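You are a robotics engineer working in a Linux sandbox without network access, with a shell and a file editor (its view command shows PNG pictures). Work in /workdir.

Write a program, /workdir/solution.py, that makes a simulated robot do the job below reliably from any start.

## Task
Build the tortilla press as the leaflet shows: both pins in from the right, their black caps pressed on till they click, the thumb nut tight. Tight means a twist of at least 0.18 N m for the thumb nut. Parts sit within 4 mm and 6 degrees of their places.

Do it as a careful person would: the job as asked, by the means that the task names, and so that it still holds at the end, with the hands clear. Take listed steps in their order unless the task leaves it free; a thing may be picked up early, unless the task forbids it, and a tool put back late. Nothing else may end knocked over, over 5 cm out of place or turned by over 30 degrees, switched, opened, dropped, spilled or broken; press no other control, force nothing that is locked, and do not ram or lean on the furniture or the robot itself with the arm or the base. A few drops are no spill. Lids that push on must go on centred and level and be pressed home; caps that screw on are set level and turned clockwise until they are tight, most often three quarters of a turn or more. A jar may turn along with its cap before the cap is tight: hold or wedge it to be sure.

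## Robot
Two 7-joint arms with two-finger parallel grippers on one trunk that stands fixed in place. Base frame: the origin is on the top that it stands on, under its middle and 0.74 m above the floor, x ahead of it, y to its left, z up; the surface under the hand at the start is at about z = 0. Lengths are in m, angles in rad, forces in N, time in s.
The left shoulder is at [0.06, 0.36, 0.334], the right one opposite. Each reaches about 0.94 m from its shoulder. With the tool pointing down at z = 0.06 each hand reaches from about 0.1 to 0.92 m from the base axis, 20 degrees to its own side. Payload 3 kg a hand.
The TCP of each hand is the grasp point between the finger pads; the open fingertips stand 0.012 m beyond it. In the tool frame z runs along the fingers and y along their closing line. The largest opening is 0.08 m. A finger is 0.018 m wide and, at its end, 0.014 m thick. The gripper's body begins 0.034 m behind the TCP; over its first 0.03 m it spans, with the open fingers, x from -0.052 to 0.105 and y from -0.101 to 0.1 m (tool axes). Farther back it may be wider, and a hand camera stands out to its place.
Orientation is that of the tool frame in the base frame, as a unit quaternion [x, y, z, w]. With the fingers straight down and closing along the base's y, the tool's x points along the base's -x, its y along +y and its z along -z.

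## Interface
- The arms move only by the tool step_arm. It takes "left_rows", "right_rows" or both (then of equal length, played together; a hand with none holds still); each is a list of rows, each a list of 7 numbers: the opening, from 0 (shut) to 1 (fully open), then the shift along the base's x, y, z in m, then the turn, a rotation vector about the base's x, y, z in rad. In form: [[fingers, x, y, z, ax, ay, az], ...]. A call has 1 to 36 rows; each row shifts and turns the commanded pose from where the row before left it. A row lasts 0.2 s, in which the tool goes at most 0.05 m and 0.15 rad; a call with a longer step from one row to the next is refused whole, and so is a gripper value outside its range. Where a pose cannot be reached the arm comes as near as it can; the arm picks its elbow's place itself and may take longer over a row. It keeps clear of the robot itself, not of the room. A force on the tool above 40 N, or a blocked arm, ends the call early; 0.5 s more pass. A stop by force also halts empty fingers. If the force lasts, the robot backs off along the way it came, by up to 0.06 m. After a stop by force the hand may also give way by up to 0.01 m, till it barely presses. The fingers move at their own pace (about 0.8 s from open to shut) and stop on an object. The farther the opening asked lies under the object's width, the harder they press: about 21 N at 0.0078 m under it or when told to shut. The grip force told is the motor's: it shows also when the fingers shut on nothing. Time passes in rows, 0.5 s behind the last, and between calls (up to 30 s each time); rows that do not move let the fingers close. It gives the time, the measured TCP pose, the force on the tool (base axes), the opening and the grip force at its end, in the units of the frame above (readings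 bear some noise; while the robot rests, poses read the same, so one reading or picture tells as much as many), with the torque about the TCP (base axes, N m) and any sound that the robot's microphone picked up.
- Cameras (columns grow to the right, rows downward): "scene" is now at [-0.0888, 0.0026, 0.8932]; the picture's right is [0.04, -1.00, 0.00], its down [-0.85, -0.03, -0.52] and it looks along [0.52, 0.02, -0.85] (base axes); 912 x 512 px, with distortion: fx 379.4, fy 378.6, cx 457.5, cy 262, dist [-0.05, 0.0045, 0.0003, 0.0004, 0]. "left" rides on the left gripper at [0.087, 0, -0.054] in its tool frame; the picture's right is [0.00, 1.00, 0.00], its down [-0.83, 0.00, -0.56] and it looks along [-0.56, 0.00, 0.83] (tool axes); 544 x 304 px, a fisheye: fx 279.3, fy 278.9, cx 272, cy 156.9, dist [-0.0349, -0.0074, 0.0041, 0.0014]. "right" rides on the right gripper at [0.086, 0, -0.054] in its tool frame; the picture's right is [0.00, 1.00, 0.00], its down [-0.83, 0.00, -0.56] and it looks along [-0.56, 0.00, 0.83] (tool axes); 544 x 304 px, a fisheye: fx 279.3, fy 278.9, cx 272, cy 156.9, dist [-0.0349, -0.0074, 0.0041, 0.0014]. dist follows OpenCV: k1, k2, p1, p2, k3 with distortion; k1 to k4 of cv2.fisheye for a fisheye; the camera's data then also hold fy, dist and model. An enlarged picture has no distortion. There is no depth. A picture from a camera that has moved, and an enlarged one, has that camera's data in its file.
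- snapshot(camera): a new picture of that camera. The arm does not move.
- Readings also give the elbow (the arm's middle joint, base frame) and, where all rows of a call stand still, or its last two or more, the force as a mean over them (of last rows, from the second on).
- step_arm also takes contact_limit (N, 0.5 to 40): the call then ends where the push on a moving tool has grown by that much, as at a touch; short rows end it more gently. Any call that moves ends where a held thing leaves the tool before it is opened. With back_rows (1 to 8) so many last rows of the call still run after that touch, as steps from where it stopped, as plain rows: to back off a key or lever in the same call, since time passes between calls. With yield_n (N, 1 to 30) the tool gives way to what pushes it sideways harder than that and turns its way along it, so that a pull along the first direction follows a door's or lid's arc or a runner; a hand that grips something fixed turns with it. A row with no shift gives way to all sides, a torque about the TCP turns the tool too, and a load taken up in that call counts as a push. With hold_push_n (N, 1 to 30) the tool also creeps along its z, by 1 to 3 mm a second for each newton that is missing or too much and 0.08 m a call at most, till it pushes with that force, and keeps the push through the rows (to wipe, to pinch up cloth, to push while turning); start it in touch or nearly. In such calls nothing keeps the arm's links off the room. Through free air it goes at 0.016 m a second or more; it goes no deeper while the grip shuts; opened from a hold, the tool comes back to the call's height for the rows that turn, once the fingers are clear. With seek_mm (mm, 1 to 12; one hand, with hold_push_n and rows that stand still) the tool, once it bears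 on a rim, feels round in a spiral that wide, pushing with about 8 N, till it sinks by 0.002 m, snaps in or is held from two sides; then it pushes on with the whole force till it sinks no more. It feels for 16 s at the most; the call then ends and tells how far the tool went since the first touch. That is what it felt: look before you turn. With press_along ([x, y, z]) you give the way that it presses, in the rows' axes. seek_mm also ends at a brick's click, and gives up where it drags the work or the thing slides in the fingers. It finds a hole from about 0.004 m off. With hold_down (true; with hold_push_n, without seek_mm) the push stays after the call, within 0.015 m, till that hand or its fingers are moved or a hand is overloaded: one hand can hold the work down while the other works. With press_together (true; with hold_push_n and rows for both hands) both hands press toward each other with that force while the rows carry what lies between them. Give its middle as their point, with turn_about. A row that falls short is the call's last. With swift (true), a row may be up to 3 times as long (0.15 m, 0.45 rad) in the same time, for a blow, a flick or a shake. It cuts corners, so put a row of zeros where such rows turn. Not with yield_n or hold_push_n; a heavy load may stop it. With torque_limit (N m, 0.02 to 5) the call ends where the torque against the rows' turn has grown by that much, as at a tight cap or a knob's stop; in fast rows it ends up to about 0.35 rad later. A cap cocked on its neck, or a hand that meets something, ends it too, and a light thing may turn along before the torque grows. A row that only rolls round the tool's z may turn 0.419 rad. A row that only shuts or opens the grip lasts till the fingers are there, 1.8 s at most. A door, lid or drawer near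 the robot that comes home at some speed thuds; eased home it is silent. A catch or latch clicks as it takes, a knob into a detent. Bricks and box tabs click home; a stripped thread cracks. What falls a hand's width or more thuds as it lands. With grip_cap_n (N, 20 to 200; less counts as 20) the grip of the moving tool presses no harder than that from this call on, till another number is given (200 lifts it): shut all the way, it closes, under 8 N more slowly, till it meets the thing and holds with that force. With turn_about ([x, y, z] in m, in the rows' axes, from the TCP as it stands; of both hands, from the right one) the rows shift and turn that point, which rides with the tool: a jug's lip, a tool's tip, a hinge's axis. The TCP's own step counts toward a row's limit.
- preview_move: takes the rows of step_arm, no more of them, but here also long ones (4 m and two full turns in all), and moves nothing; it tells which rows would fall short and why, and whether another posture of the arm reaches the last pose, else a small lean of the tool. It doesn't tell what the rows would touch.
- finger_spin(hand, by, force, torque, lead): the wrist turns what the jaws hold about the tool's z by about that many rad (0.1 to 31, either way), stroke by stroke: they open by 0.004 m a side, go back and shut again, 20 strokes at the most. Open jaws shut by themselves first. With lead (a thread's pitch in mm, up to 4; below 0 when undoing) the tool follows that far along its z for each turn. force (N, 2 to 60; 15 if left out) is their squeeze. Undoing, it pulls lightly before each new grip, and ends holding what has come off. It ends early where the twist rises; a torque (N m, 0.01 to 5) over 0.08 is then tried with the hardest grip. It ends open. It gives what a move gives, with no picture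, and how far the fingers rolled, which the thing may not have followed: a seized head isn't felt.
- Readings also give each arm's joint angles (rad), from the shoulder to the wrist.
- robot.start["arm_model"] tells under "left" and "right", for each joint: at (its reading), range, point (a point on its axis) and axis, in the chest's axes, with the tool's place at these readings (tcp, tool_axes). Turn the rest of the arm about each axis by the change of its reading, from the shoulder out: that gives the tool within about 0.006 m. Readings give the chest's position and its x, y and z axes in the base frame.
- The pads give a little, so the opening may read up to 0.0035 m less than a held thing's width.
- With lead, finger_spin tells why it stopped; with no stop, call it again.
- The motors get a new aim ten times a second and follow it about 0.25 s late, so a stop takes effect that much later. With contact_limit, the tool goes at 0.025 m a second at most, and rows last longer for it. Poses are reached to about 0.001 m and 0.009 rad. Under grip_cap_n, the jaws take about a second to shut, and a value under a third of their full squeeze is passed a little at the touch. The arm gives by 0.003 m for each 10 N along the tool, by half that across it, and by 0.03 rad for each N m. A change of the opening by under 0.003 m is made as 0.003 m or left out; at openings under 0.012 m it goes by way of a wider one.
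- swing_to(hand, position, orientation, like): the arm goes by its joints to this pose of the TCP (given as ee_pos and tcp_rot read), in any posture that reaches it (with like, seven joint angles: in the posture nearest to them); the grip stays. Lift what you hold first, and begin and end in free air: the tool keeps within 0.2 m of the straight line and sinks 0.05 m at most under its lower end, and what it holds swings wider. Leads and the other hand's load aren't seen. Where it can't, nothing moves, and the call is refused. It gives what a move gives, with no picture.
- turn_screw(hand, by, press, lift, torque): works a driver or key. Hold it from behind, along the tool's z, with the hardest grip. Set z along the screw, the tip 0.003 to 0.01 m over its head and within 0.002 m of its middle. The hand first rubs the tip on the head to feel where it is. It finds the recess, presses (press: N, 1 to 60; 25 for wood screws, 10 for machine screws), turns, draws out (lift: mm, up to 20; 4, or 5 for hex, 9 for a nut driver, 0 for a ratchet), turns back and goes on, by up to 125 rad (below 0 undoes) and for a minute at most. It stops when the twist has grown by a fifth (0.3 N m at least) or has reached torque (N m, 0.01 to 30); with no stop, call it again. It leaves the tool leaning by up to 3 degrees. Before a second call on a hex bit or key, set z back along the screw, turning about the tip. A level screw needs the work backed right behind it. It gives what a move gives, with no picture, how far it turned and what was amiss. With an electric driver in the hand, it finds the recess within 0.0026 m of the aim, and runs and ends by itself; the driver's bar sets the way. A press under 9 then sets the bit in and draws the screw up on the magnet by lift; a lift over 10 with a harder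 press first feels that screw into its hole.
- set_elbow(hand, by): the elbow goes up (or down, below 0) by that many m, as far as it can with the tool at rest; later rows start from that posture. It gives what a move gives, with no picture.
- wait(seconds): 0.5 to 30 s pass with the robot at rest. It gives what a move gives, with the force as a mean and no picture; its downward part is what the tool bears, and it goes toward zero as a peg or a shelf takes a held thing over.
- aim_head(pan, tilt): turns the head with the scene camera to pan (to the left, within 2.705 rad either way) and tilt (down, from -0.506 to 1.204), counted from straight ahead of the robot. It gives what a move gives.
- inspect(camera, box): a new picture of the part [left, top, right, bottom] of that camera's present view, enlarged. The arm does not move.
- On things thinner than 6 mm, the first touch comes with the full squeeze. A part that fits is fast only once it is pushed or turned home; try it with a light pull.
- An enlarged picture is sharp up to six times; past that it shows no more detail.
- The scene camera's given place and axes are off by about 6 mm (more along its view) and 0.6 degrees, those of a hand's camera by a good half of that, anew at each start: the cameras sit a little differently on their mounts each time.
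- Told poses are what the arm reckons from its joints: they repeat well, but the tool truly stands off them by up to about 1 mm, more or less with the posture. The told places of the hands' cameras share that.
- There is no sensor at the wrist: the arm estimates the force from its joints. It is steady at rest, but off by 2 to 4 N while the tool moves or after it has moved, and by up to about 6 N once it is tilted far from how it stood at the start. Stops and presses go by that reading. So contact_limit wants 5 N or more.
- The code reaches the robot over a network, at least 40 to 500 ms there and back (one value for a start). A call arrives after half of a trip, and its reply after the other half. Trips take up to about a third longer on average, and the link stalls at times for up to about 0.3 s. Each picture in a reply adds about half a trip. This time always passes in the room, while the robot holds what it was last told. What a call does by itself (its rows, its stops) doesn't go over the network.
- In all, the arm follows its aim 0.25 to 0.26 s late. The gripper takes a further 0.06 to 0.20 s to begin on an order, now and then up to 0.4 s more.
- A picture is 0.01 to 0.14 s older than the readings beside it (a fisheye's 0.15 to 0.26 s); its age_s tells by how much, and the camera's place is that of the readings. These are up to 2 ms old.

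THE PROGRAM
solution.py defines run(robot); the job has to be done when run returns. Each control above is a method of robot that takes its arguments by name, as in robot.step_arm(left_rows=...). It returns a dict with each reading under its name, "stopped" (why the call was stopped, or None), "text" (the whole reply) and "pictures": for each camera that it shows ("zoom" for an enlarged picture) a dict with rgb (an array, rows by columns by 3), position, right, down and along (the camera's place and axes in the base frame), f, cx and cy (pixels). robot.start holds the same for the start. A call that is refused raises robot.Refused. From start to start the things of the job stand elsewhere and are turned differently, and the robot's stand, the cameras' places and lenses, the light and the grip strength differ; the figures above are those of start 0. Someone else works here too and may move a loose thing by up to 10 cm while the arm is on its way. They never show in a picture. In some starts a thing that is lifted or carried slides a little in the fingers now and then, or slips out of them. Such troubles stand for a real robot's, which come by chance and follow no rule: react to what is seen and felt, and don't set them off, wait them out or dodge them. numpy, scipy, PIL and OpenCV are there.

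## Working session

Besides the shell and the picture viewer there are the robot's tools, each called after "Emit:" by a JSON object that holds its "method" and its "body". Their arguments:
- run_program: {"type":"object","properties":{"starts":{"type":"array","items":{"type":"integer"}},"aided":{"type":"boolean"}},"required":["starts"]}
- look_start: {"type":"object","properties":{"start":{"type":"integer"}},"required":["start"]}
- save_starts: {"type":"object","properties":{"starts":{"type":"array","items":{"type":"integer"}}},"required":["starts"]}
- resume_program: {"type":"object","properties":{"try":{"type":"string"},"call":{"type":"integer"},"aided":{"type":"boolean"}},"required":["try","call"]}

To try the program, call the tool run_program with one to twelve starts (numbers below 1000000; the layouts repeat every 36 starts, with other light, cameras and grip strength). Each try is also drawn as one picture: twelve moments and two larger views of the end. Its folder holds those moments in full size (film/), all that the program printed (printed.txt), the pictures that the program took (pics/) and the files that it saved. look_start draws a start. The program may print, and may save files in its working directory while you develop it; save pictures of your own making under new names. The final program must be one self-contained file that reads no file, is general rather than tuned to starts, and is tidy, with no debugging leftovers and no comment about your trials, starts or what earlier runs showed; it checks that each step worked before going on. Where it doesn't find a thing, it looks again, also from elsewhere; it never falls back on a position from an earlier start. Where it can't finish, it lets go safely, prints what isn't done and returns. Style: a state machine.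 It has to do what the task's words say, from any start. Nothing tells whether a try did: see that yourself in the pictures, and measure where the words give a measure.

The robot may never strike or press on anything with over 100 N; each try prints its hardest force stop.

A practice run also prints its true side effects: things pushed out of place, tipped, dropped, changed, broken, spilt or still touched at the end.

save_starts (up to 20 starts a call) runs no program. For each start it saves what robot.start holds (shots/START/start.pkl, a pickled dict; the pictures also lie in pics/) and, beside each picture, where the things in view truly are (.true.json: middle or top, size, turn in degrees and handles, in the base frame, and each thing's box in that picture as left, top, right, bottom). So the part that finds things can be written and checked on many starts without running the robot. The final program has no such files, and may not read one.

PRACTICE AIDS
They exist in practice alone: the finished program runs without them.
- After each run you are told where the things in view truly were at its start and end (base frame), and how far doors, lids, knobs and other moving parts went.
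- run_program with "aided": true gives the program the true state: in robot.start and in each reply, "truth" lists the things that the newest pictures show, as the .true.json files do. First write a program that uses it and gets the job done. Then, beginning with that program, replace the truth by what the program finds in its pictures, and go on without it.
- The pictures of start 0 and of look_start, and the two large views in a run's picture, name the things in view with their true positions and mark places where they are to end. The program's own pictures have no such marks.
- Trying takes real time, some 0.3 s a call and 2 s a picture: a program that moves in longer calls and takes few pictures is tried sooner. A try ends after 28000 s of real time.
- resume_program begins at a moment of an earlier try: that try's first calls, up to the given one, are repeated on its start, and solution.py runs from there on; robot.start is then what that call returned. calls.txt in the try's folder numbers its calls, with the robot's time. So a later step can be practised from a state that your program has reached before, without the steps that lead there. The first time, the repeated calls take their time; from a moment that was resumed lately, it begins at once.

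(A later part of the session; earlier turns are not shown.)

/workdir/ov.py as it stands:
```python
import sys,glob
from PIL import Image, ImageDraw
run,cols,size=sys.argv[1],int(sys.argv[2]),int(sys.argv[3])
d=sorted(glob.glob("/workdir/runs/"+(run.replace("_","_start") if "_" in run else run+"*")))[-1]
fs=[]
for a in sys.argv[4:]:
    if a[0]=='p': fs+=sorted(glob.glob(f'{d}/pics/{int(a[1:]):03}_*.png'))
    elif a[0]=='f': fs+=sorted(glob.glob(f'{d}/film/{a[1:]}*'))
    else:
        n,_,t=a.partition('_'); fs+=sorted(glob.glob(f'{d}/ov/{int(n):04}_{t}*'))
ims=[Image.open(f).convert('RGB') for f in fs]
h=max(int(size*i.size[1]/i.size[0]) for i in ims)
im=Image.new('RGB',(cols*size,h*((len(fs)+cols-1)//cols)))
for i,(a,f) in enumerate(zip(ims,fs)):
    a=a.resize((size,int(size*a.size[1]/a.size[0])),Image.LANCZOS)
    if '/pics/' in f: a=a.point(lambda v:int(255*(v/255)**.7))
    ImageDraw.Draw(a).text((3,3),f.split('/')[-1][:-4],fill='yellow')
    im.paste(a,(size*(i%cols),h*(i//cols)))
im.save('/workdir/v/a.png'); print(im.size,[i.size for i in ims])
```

```bash
cd /workdir; cat src/90_job.py
```

```text
# ---------------------------------------------------------------- the job

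ENTRY_GAP = 4 * MM
BRACING_RUN = 18 * MM
SEATED = 3.5 * MM
TOUCH = 8
LIGHT_TOUCH = 5
SEATING_PUSH = 12
CAP_PUSH = 32
NUT_TWIST = 0.18
SURE_TWIST = NUT_TWIST + 0.025
NUT_LEAD = 1.25 * MM
NUT_TRAVEL = 7.5 * MM
NUT_HOLD = 7.3 * MM
NUT_OPENING = 44 * MM
SWEEP = 50 * DEG
PATIENCE = 120
PARTS = [*PINS, TALL_POST, TALL_POST, PLATE, LEVER, BLOCK, GRIP, NUT, SHORT_POST, SHORT_POST, CAP, CAP, DOWEL, DOWEL]


class Job:
    """The state machine. Each state is a method that returns the next one.

    `placed` tells that the present part has been let go in the press, `secured` that a cap has clicked or the
    nut is tight. `risked` is a tool pose that will be shunned if trying it leads to trouble."""

    def __init__(self, robot):
        self.cell = Cell(robot)
        self.world, self.arm = self.cell.world, self.cell.right
        self.built, self.effort, self.retries = {}, 0, 0
        self.part = self.plan = self.seen = self.bracing = self.beside = self.wrench = self.risked = None
        self.surveyed = self.direct = self.placed = self.secured = False

    def run(self):
        state = self.survey_table
        while state:
            state = self.advance(state)
        if len(self.built) < len(STEPS):
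            print('Not done:', ', '.join(step.name for step in STEPS[len(self.built):]))

    def advance(self, state):
        self.effort += 1
        try:
            state = state()
        except Trouble as trouble:
            print('Trouble:', trouble)
            return self.recover if self.effort < 1.2 * PATIENCE else None
        return self.give_up if self.effort > PATIENCE and state in (self.choose, self.search, self.carry, self.verify) else state

    @property
    def step(self):
        return STEPS[len(self.built)]

    def loose(self):
        """The parts that would serve for the present step."""
        return [thing for thing in self.world.all(self.step.kind) if thing not in self.built.values()]

    def seat(self, step):
        """The step's site with the part all the way in, following the part that it goes into."""
        base = self.world.base.pose
        site = Site(base @ step.seat, base[:3, :3] @ step.way, step.run + ENTRY_GAP)
        if step.anchor:
            meant = base @ STEPS_BY_NAME[step.anchor].seat
            mouth = site.mouth(step.kind)
            shift = apply(self.built[step.anchor].pose @ inverse(meant), mouth) - mouth
            site = site._replace(pose=shifted(site.pose, shift - site.way * (shift @ site.way)))
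        return site

    def goal(self):
        """The site where the fingers are to let go of the present part."""
        site, short = self.seat(self.step), self.step.short
        return site._replace(pose=shifted(site.pose, -site.way * short), run=site.run - short)

    # -------- finding and taking a part

    def survey_table(self):
        self.effort += PATIENCE // 4
        hunt(self.cell, PARTS, survey(self.cell))
        for thing in self.world.things:
            if thing.kind.holds:
                thing.pose = self.world.at_rest(thing, 3 * MM)
        self.surveyed, self.effort = True, 0
        return self.choose

    def choose(self):
        """Choose a part for the present step, and plan its way."""
        known, site, plans = self.part in self.loose(), self.goal(), []
        parts = [self.part] if known else sorted(self.loose(), key=lambda part: distance(part.pose, site.pose))
        self.plan_bracing()
        for part in parts:
            if all(plan.cost > EASY_COST for plan, _ in plans) and (plan := plan_move(self.cell, part, site, self.beside)):
                plans.append((plan, part))
        if not plans:
            self.part = parts[0] if parts else None
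            return self.drag if known else self.search
        self.plan, self.part = min(plans, key=lambda pair: pair[0].cost)
        self.arm, self.seen, self.direct, self.retries = self.plan.arm, self.part.pose, self.plan.site is site, 0
        return self.approach

    def approach(self):
        """Come over the part and look at it from two heights."""
        arm, part, pick = self.arm, self.part, self.plan.pick
        arm.other.park()
        arm.grip(pick.opening)
        self.risked = pick.tool
        arm.travel(pick.empty, backed(pick.tool, HOVER))
        stance, views = Estimate(), []
        for height in (HOVER, HOVER / 2):
            if views:
                arm.exits = [arm.aim]
                arm.go(backed(part.pose @ inverse(self.seen) @ pick.tool, height))
            views.append(arm.look(around(part.corners, 8 * MM), stance))
            if not resight(self.world, part, views):
                self.world.misses.append(part.position)
                raise Trouble(f'the {self.step.name} is not where it was')
            change = step_between(self.seen, part.pose)
            if np.linalg.norm(change[:3]) > 4 * MM or np.linalg.norm(change[3:]) > 7 * DEG:
                self.risked = None
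                arm.withdraw()
                return self.choose
        return self.grasp

    def grasp(self):
        arm, part, plan = self.arm, self.part, self.plan
        change = part.pose @ inverse(self.seen)
        tool = change @ plan.pick.tool
        if distance(arm.aim, backed(tool, HOVER / 2)) > MM:
            arm.go(backed(tool, HOVER / 2))
        arm.move(tool, contact_limit=TOUCH, settle=3)
        if distance(arm.pose, tool) > 2.5 * MM:
            raise Trouble(f'the hand did not get to the {self.step.name}')
        if plan.origin.askew:
            arm.grip(plan.grasp.width + 2 * MM)
        arm.grip(0)
        if not -4 * MM < arm.width - plan.grasp.width < 3 * MM:
            raise Trouble(f'the fingers did not get hold of the {self.step.name}')
        part.pose = as_gripped(part.pose, arm.pose @ inverse(tool) @ change @ plan.origin.pose, arm.pose)
        arm.hold(part)
        self.risked, arm.exits = None, [plan.origin.above @ arm.aim]
        if plan.origin.way[2] > -0.9:
            arm.exits.insert(0, plan.origin.entry @ arm.aim)
        arm.withdraw()
        return self.carry

    def drag(self):
        """Draw a part that the fingers cannot get round into the open."""
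        plan = plan_drag(self.cell, self.part)
        if not plan:
            self.effort += PATIENCE // 6
            raise Trouble(f'there is no way to take the {self.step.name}')
        arm, visit, shift = plan
        self.arm, self.risked = arm, visit.tool
        arm.other.park()
        self.come_behind(arm, visit, 6 * MM * Z - shift)
        arm.move(shifted(arm.aim, -10 * MM * Z), 2 * MM, contact_limit=LIGHT_TOUCH)
        arm.move(shifted(arm.aim, -1.6 * MM * Z))
        arm.move(shifted(arm.aim, shift), 4 * MM, contact_limit=2 * TOUCH)
        self.part.pose, self.risked = shifted(self.part.pose, shift), None
        arm.aim, arm.exits = arm.pose, [backed(arm.pose, HOVER)]
        arm.withdraw()
        return self.search

    # -------- putting it in

    def look_at_load(self, mouth=None):
        """Check how the part sits in the fingers; gives the hand's view, which also takes in the mouth."""
        arm, part = self.arm, self.part
        points = np.r_[part.corners, part.corners - 20 * MM * Z if mouth is None else around(mouth[None], 45 * MM)]
        view = arm.look(around(points, 5 * MM))
        if not sight_load(arm, view):
            raise Trouble(f'the {self.step.name} is not seen in the fingers')
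        return view

    def place_as_held(self, site, beside=None):
        """How the hand can bring its load to the site, or None."""
        held = Grasp(inverse(self.arm.load.grasp), self.plan.grasp.width, 0, None)
        return Access(self.cell, self.part, site, [held], beside, 2 * MM).best(self.arm)

    def go_over(self, site, place):
        self.plan, self.risked = self.plan._replace(site=site, place=place), place.tool
        self.arm.travel(place.loaded, site.above @ place.tool)
        self.risked = None

    def carry(self):
        self.look_at_load()
        if not (contact(self.arm)[:, 2] < 9 * MM).any():
            return self.lower
        self.plan_bracing()
        site, beside = (self.goal(), self.beside) if self.direct else (self.plan.site, None)
        place = self.place_as_held(site, beside)
        if not place:
            return self.set_aside
        self.go_over(site, place)
        return self.lay_down if not self.direct else self.brace if beside else self.line_up

    def set_aside(self):
        """Take the part to a lay-by, to be grasped anew."""
        self.arm.other.park()
        options = [(site, place) for site in lay_bys(self.world, self.part)
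                   for place in [self.place_as_held(site)] if place]
        if not options:
            return self.lower
        self.go_over(*min(options, key=lambda option: option[1].cost))
        return self.lay_down

    def lower(self):
        """Put the part down on whatever is under it."""
        arm = self.arm
        arm.exits = [arm.aim]
        arm.move(shifted(arm.aim, -Z * self.part.corners[:, 2].min()), contact_limit=LIGHT_TOUCH)
        arm.load = None
        arm.grip(arm.width + 8 * MM)
        arm.withdraw()
        return self.search

    def tool_for(self, site):
        """The pose of the tool in which its load is at the site."""
        return self.part.kind.matched(site.pose, self.part.pose) @ inverse(self.arm.load.grasp)

    def lay_down(self):
        arm, site = self.arm, self.plan.site
        sight_load(arm, arm.look(around(self.part.corners, 15 * MM)))
        tool, arm.exits = self.tool_for(site), [arm.aim]
        arm.go(site.above @ tool, settle=0)
        arm.move(shifted(tool, -Z * 0.5 * MM), contact_limit=TOUCH, settle=2)
        self.let_go()
        return self.choose

    def line_up(self):
        """Bring the part before its hole, measuring it against the press."""
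        arm, step, views = self.arm, self.step, []
        arm.exits = [arm.aim]
        for _ in range(3):
            views = views[:1] + [self.look_at_load(self.goal().mouth(step.kind))]
            head = witness(self.cell)
            if register(self.world, views, head, arm if step.kind is LEVER else None) < PLAIN:
                return self.find_press
            if step.anchor and self.confirm_built(step.anchor, [*views, head]) < PLAIN and step.kind in (GRIP, NUT):
                self.risked = self.plan.place.tool
                raise Trouble(f'the {step.anchor} is not seen in its place')
            views[-1].screen = Solids.join([views[-1].screen, self.part.solids])
            site = self.goal()
            tool = site.entry @ self.tool_for(site)
            change = distance(arm.aim, tool)
            if change > 0.3 * MM:
                arm.go(tool)
            if change < 1.5 * MM:
                break
        self.plan = self.plan._replace(site=site)
        return self.insert

    def still_to_go(self, site):
        return (site.pose[:3, 3] - self.part.position) @ site.way

    def insert(self):
        """Bring the part home. Only a touch may come on the lever's stud: a push would lift the tall posts out."""
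        arm, site, kind = self.arm, self.plan.site, self.step.kind
        arm.exits.insert(0, arm.aim)
        self.cell.sounds = ''
        home = shifted(arm.aim, site.way * (self.still_to_go(site) + 0.5 * MM))
        touch, enough = CAP_PUSH / 2 if kind is CAP else TOUCH, self.step.run / 2 if kind in PEGGED else SEATED
        if kind is PLATE:
            self.lead_plate()
        arm.move(home, 5 * MM, 2, contact_limit=touch)
        if self.still_to_go(site) > enough and kind in (*PINS, CAP):
            arm.go(shifted(arm.aim, -site.way * ENTRY_GAP))
            if kind is CAP:
                self.back_pin()
            arm.move(home, 5 * MM, 2, contact_limit=touch)
        if self.still_to_go(site) > enough and kind in PEGGED:
            arm.move(home, 2.5 * MM, 2, contact_limit=SEATING_PUSH)
        if self.still_to_go(site) > enough and kind in PEGGED:
            arm.feel_in(site.way, SEATING_PUSH)
            arm.exits[0] = shifted(arm.aim, site.way * (self.still_to_go(site) - site.run))
        if self.still_to_go(site) > enough or arm.empty:
            raise Trouble(f'the {self.step.name} does not go in')
        if kind is CAP:
            self.press_cap()
        elif kind is GRIP:
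            self.centre_lever()
        self.placed = True
        self.let_go()
        if kind is GRIP:
            self.part.pose = self.seat(self.step).pose
        return self.push_pin if kind in PINS else self.verify

    def lead_plate(self):
        """Ease the plate's tongue in between the short posts: one edge first, then the other beside it."""
        arm, underside = self.arm, self.part.pose @ placed(0, 0, -10)
        tool = inverse(underside) @ arm.aim
        for y, z, roll in ((2.5, 1, 0), (2.5, -4.5, 5), (-1.2, -4.5, 5), (-1.2, -11, 0)):
            if arm.move(underside @ placed(-2.5, y, z, turn(X * roll * DEG)) @ tool, 3 * MM, 1, contact_limit=TOUCH):
                raise Trouble('the plate catches on a post')

    def centre_lever(self):
        """The lever and its posts have play: lead its end to its proper place by the part on its stud."""
        arm, lever = self.arm, self.built['lever']
        shift = ((self.world.base.pose @ self.step.seat)[:3, 3] - self.part.position) * (1, 1, 0)
        if np.linalg.norm(shift) > MM:
            arm.move(shifted(arm.aim, shift), 2 * MM, 2, contact_limit=TOUCH)
            lever.pose = self.world.base.pose @ STEPS_BY_NAME['lever'].seat

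    def let_go(self):
        arm = self.arm
        arm.load, arm.exits = None, [backed(arm.aim, HOVER)]
        arm.grip(self.plan.place.opening)
        arm.withdraw()

    # -------- pins, caps and the nut

    def behind(self, arm, thing, run, pose):
        """How the arm can set its shut fingertips against the head of a pin at that pose, coming from `run` away."""
        visit = Access(self.cell, thing, Site(pose, -pose[:3, 2], run), presses_of(thing.kind)).best(arm)
        if not visit:
            raise Trouble(f'the {arm.name} hand cannot get behind the {thing.kind.name}')
        return visit

    def come_behind(self, arm, visit, back):
        """Shut the fingers and bring them to that shift from where they are to press."""
        arm.grip(0)
        arm.travel(visit.loaded, shifted(visit.tool, back + RISE * Z))
        arm.exits = [arm.aim]
        arm.go(shifted(visit.tool, back))

    def push_pin(self):
        arm, pin, seat = self.arm, self.part, self.seat(self.step)
        run = self.still_to_go(seat) + 2 * ENTRY_GAP
        visit = self.behind(arm, pin, run, seat.pose)
        self.come_behind(arm, visit, -seat.way * run)
        arm.move(shifted(visit.tool, seat.way * 2 * MM), 5 * MM, 2, contact_limit=TOUCH)
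        pin.pose = shifted(seat.pose, seat.way * min(step_between(visit.tool, arm.pose)[:3] @ seat.way, 0))
        arm.exits = [backed(shifted(arm.aim, -seat.way * 10 * MM), HOVER / 2)]
        arm.withdraw()
        return self.verify

    def plan_bracing(self):
        """While a cap is pressed on, the left hand is to back its pin."""
        self.beside = None
        if self.step.kind is CAP:
            seat = self.seat(STEPS_BY_NAME[self.step.anchor])
            self.bracing = self.behind(self.cell.left, self.built[self.step.anchor], BRACING_RUN, seat.pose)
            self.beside = self.cell.left.solids_at(self.bracing.empty, self.bracing.tool, 0)

    def brace(self):
        arm, way = self.cell.left, self.seat(self.step).way
        self.come_behind(arm, self.bracing, way * BRACING_RUN)
        arm.exits.insert(0, arm.aim)
        self.back_pin()
        return self.line_up

    def back_pin(self):
        """Set the left fingertips against the head of the pin, pushing it home if it has come out."""
        arm = self.cell.left
        arm.move(self.bracing.tool, 5 * MM, 2, contact_limit=TOUCH)
        if distance(arm.pose, self.bracing.tool) > SEATED:
            raise Trouble(f'the {self.step.anchor} cannot be pushed home')

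    def press_cap(self):
        """Squeeze cap and pin between the hands, little by little, until the cap snaps on."""
        cell, way, strokes = self.cell, self.plan.site.way, 0
        while 'snap' not in cell.sounds and -self.arm.force @ way < CAP_PUSH and strokes < 12:
            cell.squeeze(way * 2 * MM)
            strokes += 1
        self.secured = 'snap' in cell.sounds
        cell.squeeze(-way * (2 * strokes + 1) * MM)
        cell.left.withdraw()
        if not self.secured:
            raise Trouble(f'the {self.step.name} does not click')

    def reach_nut(self):
        """Come over the nut, upright and closing across the lever, with the most room to roll."""
        arm, seat = self.arm, self.world.base.pose @ self.step.seat
        tools = np.array([shifted(seat @ twin @ spin(Y, np.pi), NUT_HOLD * Z) for twin in (np.eye(4), HALF_TURNS[2])])
        arm.grip(NUT_OPENING)
        postures, strains = arm.postures(backed(tools, HOVER), arm.obstacles())
        best = (np.abs(postures[:, 6] - arm.model.middle[6]) + 9 * np.isinf(strains)).argmin()
        arm.travel(postures[best], backed(tools[best], HOVER))
        self.wrench, arm.exits = tools[best], [arm.aim]
        return self.centre_nut if self.secured else self.screw_nut

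    def stroke(self, height, start, end):
        """Take hold of the nut, roll it clockwise and let go; gives the twist that the fingers bore at the end."""
        arm, tool = self.arm, backed(self.wrench, height)
        arm.go(tool @ spin(Z, start), settle=0)
        arm.grip(0)
        self.placed = arm.width > NUT.holds[0].width - 3 * MM
        if not self.placed or arm.move(tool @ spin(Z, end), settle=2):
            raise Trouble('the thumb nut has left the fingers')
        twist = arm.twist
        arm.grip(NUT_OPENING)
        return twist - arm.twist

    def screw_nut(self):
        """Run the nut most of the way down in long strokes."""
        top = min(self.still_to_go(self.seat(self.step)), NUT_TRAVEL)
        for height in np.arange(top, NUT_LEAD, -NUT_LEAD * SWEEP / np.pi):
            self.stroke(height, -SWEEP, SWEEP)
        self.part.pose = self.world.base.pose @ self.step.seat
        return self.tighten_nut

    def tighten_nut(self):
        """Go on in short strokes, by turns to either side, till the nut has borne the twist more than once.
        The strokes end at ever different angles to the nut's flats."""
        twists, resisted = np.zeros(0), 0
        while (twists > SURE_TWIST).sum() < 3 and resisted < 14 and len(twists) < 80:
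            end = SWEEP - len(twists) % 2 * 60 * DEG - len(twists) * 11 % 30 * DEG
            twists = np.r_[twists, self.stroke(0, end - (20 if resisted > 1 else 35) * DEG, end)]
            resisted = (twists > NUT_TWIST / 2).sum()
        self.secured = resisted > 2 and (twists.max() > SURE_TWIST or self.spin_nut())
        if self.secured:
            return self.centre_nut
        self.effort += PATIENCE // 5
        if resisted < 5:
            return self.upend_nut
        raise Trouble('the thumb nut does not get tight')

    def spin_nut(self):
        """Let the wrist try the twist with its hardest grip; tells whether the nut bore it."""
        arm = self.arm
        arm.go(self.wrench)
        stopped = arm.command('finger_spin', hand=arm.name, by=2, force=60, torque=SURE_TWIST)
        arm.aim = arm.pose
        return 'torque asked for' in str(stopped)

    def upend_nut(self):
        """A nut that spins freely has not taken the thread: it is to go on the other way up."""
        self.arm.withdraw()
        self.part.pose, self.placed = self.part.pose @ HALF_TURNS[0], False
        return self.choose

    def centre_nut(self):
        """The lever and its posts have play: set them right by closing on the nut, lengthwise and crosswise."""
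        arm = self.arm
        roll = arm.model.solve(self.wrench, arm.posture)[0][0, 6] - arm.model.middle[6]
        for angle in -np.sign(roll) * np.pi / 2, 0:
            arm.go(self.wrench @ spin(Z, angle))
            arm.grip(0)
            arm.grip(NUT_OPENING)
        arm.withdraw()
        return self.verify

    # -------- checking

    def likely_poses(self, step, merit):
        """Where a part that was put into the press may sit: within the play that it has, or part of the way in."""
        seat = self.seat(step)
        shifts = [0 * X, -2 * seat.way, 2 * seat.way, -4 * seat.way, 3 * X, -3 * X, 3 * Y, -3 * Y]
        if step.name not in self.built:
            proud = [-seat.way * length for length in np.arange(6, seat.run / MM, 3)]
            shifts += sorted(proud, key=lambda shift: merit(shifted(seat.pose, shift * MM)))[-2:]
            depth = self.still_to_go(seat) / MM
            shifts.sort(key=lambda shift: abs(shift @ seat.way + depth) > max(depth / 2, 4.5))
        swung = [seat.pose @ placed(x - 104, 0, 0, turn(Z * yaw * DEG)) @ placed(104, 0, 0)
                 for x in (0, 3, -3) for yaw in np.arange(-6, 6.1, 0.5) if step.kind is LEVER]
        return sorted(swung, key=merit)[:-4:-1] + [shifted(seat.pose, shift * MM) for shift in shifts]

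    def confirm_built(self, name, views):
        """Fit a part that should be in its place; gives how well the views show it."""
        step, part = STEPS_BY_NAME[name], self.built.get(name, self.part)
        screen, seat, fits = self.world.solids(part), self.seat(step).pose, []
        for pose in self.likely_poses(step, lambda pose: promise(Thing(part.kind, pose), views, screen)):
            guess = Thing(part.kind, pose).believe(np.array([1, 1, 0.4]) * MM, np.array([0.4, 0.4, 1.5]) * DEG)
            guess.score = confirm(guess, views, screen, [3, 2, 1.5, 1, 0.7]) - 15 * min(distance(pose, seat), 5 * MM)
            fits.append(guess)
            if guess.score > SURE:
                break
        best = max(fits, key=lambda guess: guess.score)
        part.pose = best.pose if best.score > PLAIN else seat
        return best.score

    def in_place(self):
        step = self.step
        off, askew = step.kind.misfit(self.part.pose, self.seat(step).pose)
        if step.kind is CAP and not self.secured:
            return False
        if step.kind is NUT:
            off = distance(self.part.pose, self.world.base.pose @ step.seat) * self.secured
        return off < SEATED and askew < 4 * DEG if step.kind is not PLATE else off + 0.04 * askew < 2.6 * MM

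    def verify(self):
        """See where the part has come to sit; while that leaves a doubt, look from other sides."""
        arm, part, step, views, sightings = self.arm, self.part, self.step, [], [(PLAIN, self.part.pose)]
        for _ in range(3):
            if views:
                arm.stand_to_see(part.position, 0.17 + part.kind.radius, None, 35 * DEG, [part], views)
            views.append(arm.look(around(part.corners, 35 * MM)))
            pair = [views[-1], witness(self.cell)]
            if register(self.world, pair[:1], pair[1]) < PLAIN:
                return self.find_press
            if step.anchor:
                self.confirm_built(step.anchor, pair)
            sightings.append((self.confirm_built(step.name, pair), part.pose))
            if sightings[-1][0] > PLAIN and self.in_place():
                return self.reach_nut if step.kind is NUT and not self.secured else self.tick_off
        score, part.pose = max(sightings, key=lambda sighting: sighting[0])
        print(f'The {step.name} is not seen in its place')
        if self.secured and (step.kind is CAP or score <= PLAIN):
            return self.tick_off
        if score > PLAIN and step.kind in (*PINS, NUT):
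            return self.reach_nut if step.kind is NUT else self.push_pin
        self.placed = False
        return self.choose if score > PLAIN else self.search

    def tick_off(self):
        self.built[self.step.name] = self.part
        self.world.base.riders.append(self.part)
        self.placed = self.secured = False
        self.effort = 0
        return self.choose if len(self.built) < len(STEPS) else self.finish

    def finish(self):
        self.cell.park()

    # -------- when something has gone wrong

    def recover(self):
        """Get the hands into free air, and go on from what has become of the part."""
        arm, part = self.arm, self.part
        if arm.load and arm.empty:
            arm.load = self.risked = None
            part.pose = shifted(part.pose, Z * (self.world.level_under(part) - part.corners[:, 2].min()))
            self.placed = self.secured or distance(part.pose, self.goal().pose) < self.goal().run + RISE
        if self.risked is not None:
            self.cell.shunned.append(self.risked)
        self.risked = None
        if not arm.load and arm.opening == 0 and not arm.empty:
            arm.grip(arm.width + 8 * MM)
        arm.other.withdraw()
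        if arm.load and self.secured:
            self.placed = True
            self.let_go()
        arm.withdraw()
        if self.effort > PATIENCE:
            return self.give_up
        if arm.load:
            self.retries += 1
            return self.carry if self.retries % 3 else self.set_aside
        return self.verify if self.placed else self.search if self.surveyed else self.survey_table

    def search(self):
        """Look for the present part afresh."""
        others = [thing for thing in self.loose() if thing is not self.part]
        if self.part in self.loose():
            seek(self.cell, self.part)
        elif not others:
            hunt(self.cell, [self.step.kind], scene_views(self.cell))
        self.part = next((thing for thing in self.loose() if thing not in others), None)
        if not self.loose():
            self.effort += PATIENCE // 3
            raise Trouble(f'the {self.step.name} is not to be found')
        return self.choose

    def find_press(self):
        print('The press is not where it was')
        for arm in (self.arm.other, self.arm):
            arm.withdraw()
        seek_press(self.cell)
        self.effort += PATIENCE // 12
        return self.carry if self.arm.load else self.verify

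    def give_up(self):
        return self.set_aside if self.arm.load else self.finish


def run(robot):
    Job(robot).run()
```

```bash
cd /workdir; python3 ov.py 046_80 2 700 f09 f10 f11; ls runs/046_start80/ov | sed -n '/^04/p' | head -30
```

```text
(1400, 874) [(640, 400), (640, 400), (640, 400)]
0405_see.jpg
0409_see.jpg
0411_see.jpg
0415_load.jpg
0419_conf.jpg
0419_head.jpg
0419_reg.jpg
0423_head.jpg
0423_reg.jpg
0426_head.jpg
0426_reg.jpg
0428_conf.jpg
0428_head.jpg
0428_reg.jpg
0432_head.jpg
0432_reg.jpg
0435_head.jpg
0435_reg.jpg
0437_conf.jpg
0437_head.jpg
0437_reg.jpg
0441_conf.jpg
0441_head.jpg
0441_reg.jpg
0445_conf.jpg
0445_head.jpg
0445_reg.jpg
0451_find0.jpg
0451_find1.jpg
0451_see.jpg
```

View /workdir/v/a.png

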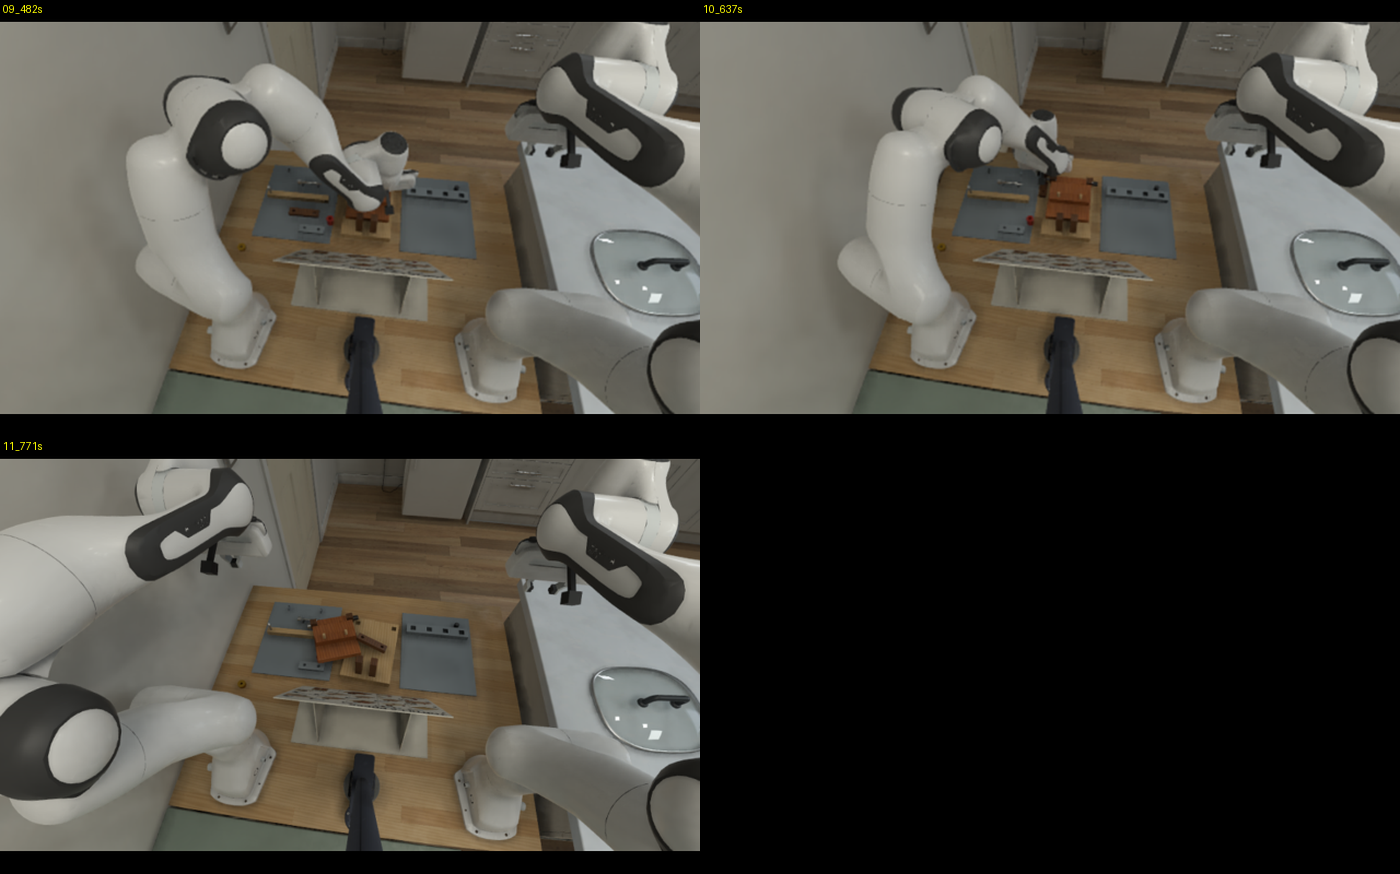

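```bash
cd /workdir; python3 ov.py 046_80 3 520 415_load 419_head 419_reg 423_reg 428_reg 445_head; sed -n '475,484p' runs/046_start80/log.txt | cut -c1-250; grep -n "^41[4-9] \|^ *41[4-9]" runs/046_start80/calls.txt | cut -c1-400
```

```text
(1560, 1040) [(544, 544), (912, 514), (544, 544), (544, 544), (544, 544), (912, 514)]
  #414 t640 l 5r [ 0.  0. 44.]  -> [627.8 127.   63.1] F[ 1.2  0.6 -4.3] w27.3 G22 
== #414 carry [pressure block] real 973 cpu 180
   load True 0.89 d [-0.1  0.3 -0.1] [ 0.1 -0.4 -0.4]
  #416 t642 l swing_to  -> [565.3  42.  311.3] F[0.5 0.  0.2] w27.2 G22 
  #417 t644 l swing_to  -> [486.  -25.7 157. ] F[ 0.9  0.1 -0.1] w0.0 G16 STOP
      stopped (left hand): the held thing left the tool; the commanded pose is now the measured one
PRINT Trouble: the left arm was stopped on its way: stopped (left hand): the held thing left the tool; the commanded pose is now the measured one
== #417 recover [pressure block] real 979 cpu 180
== #417 verify [pressure block] real 979 cpu 180
   register 0.56 86/222 256/392 d [-0.1  1.7  0.1] [ 0.  0. -0.] at [478.9  24.5   0.3] head [-0.8  0.8 -0.4]
414:414 641.7 s swing_to
415:415 643.6 s swing_to
416:416 643.7 s inspect
417:417 643.8 s inspect
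418:418 649.1 s swing_to
419:419 650.5 s wait
```

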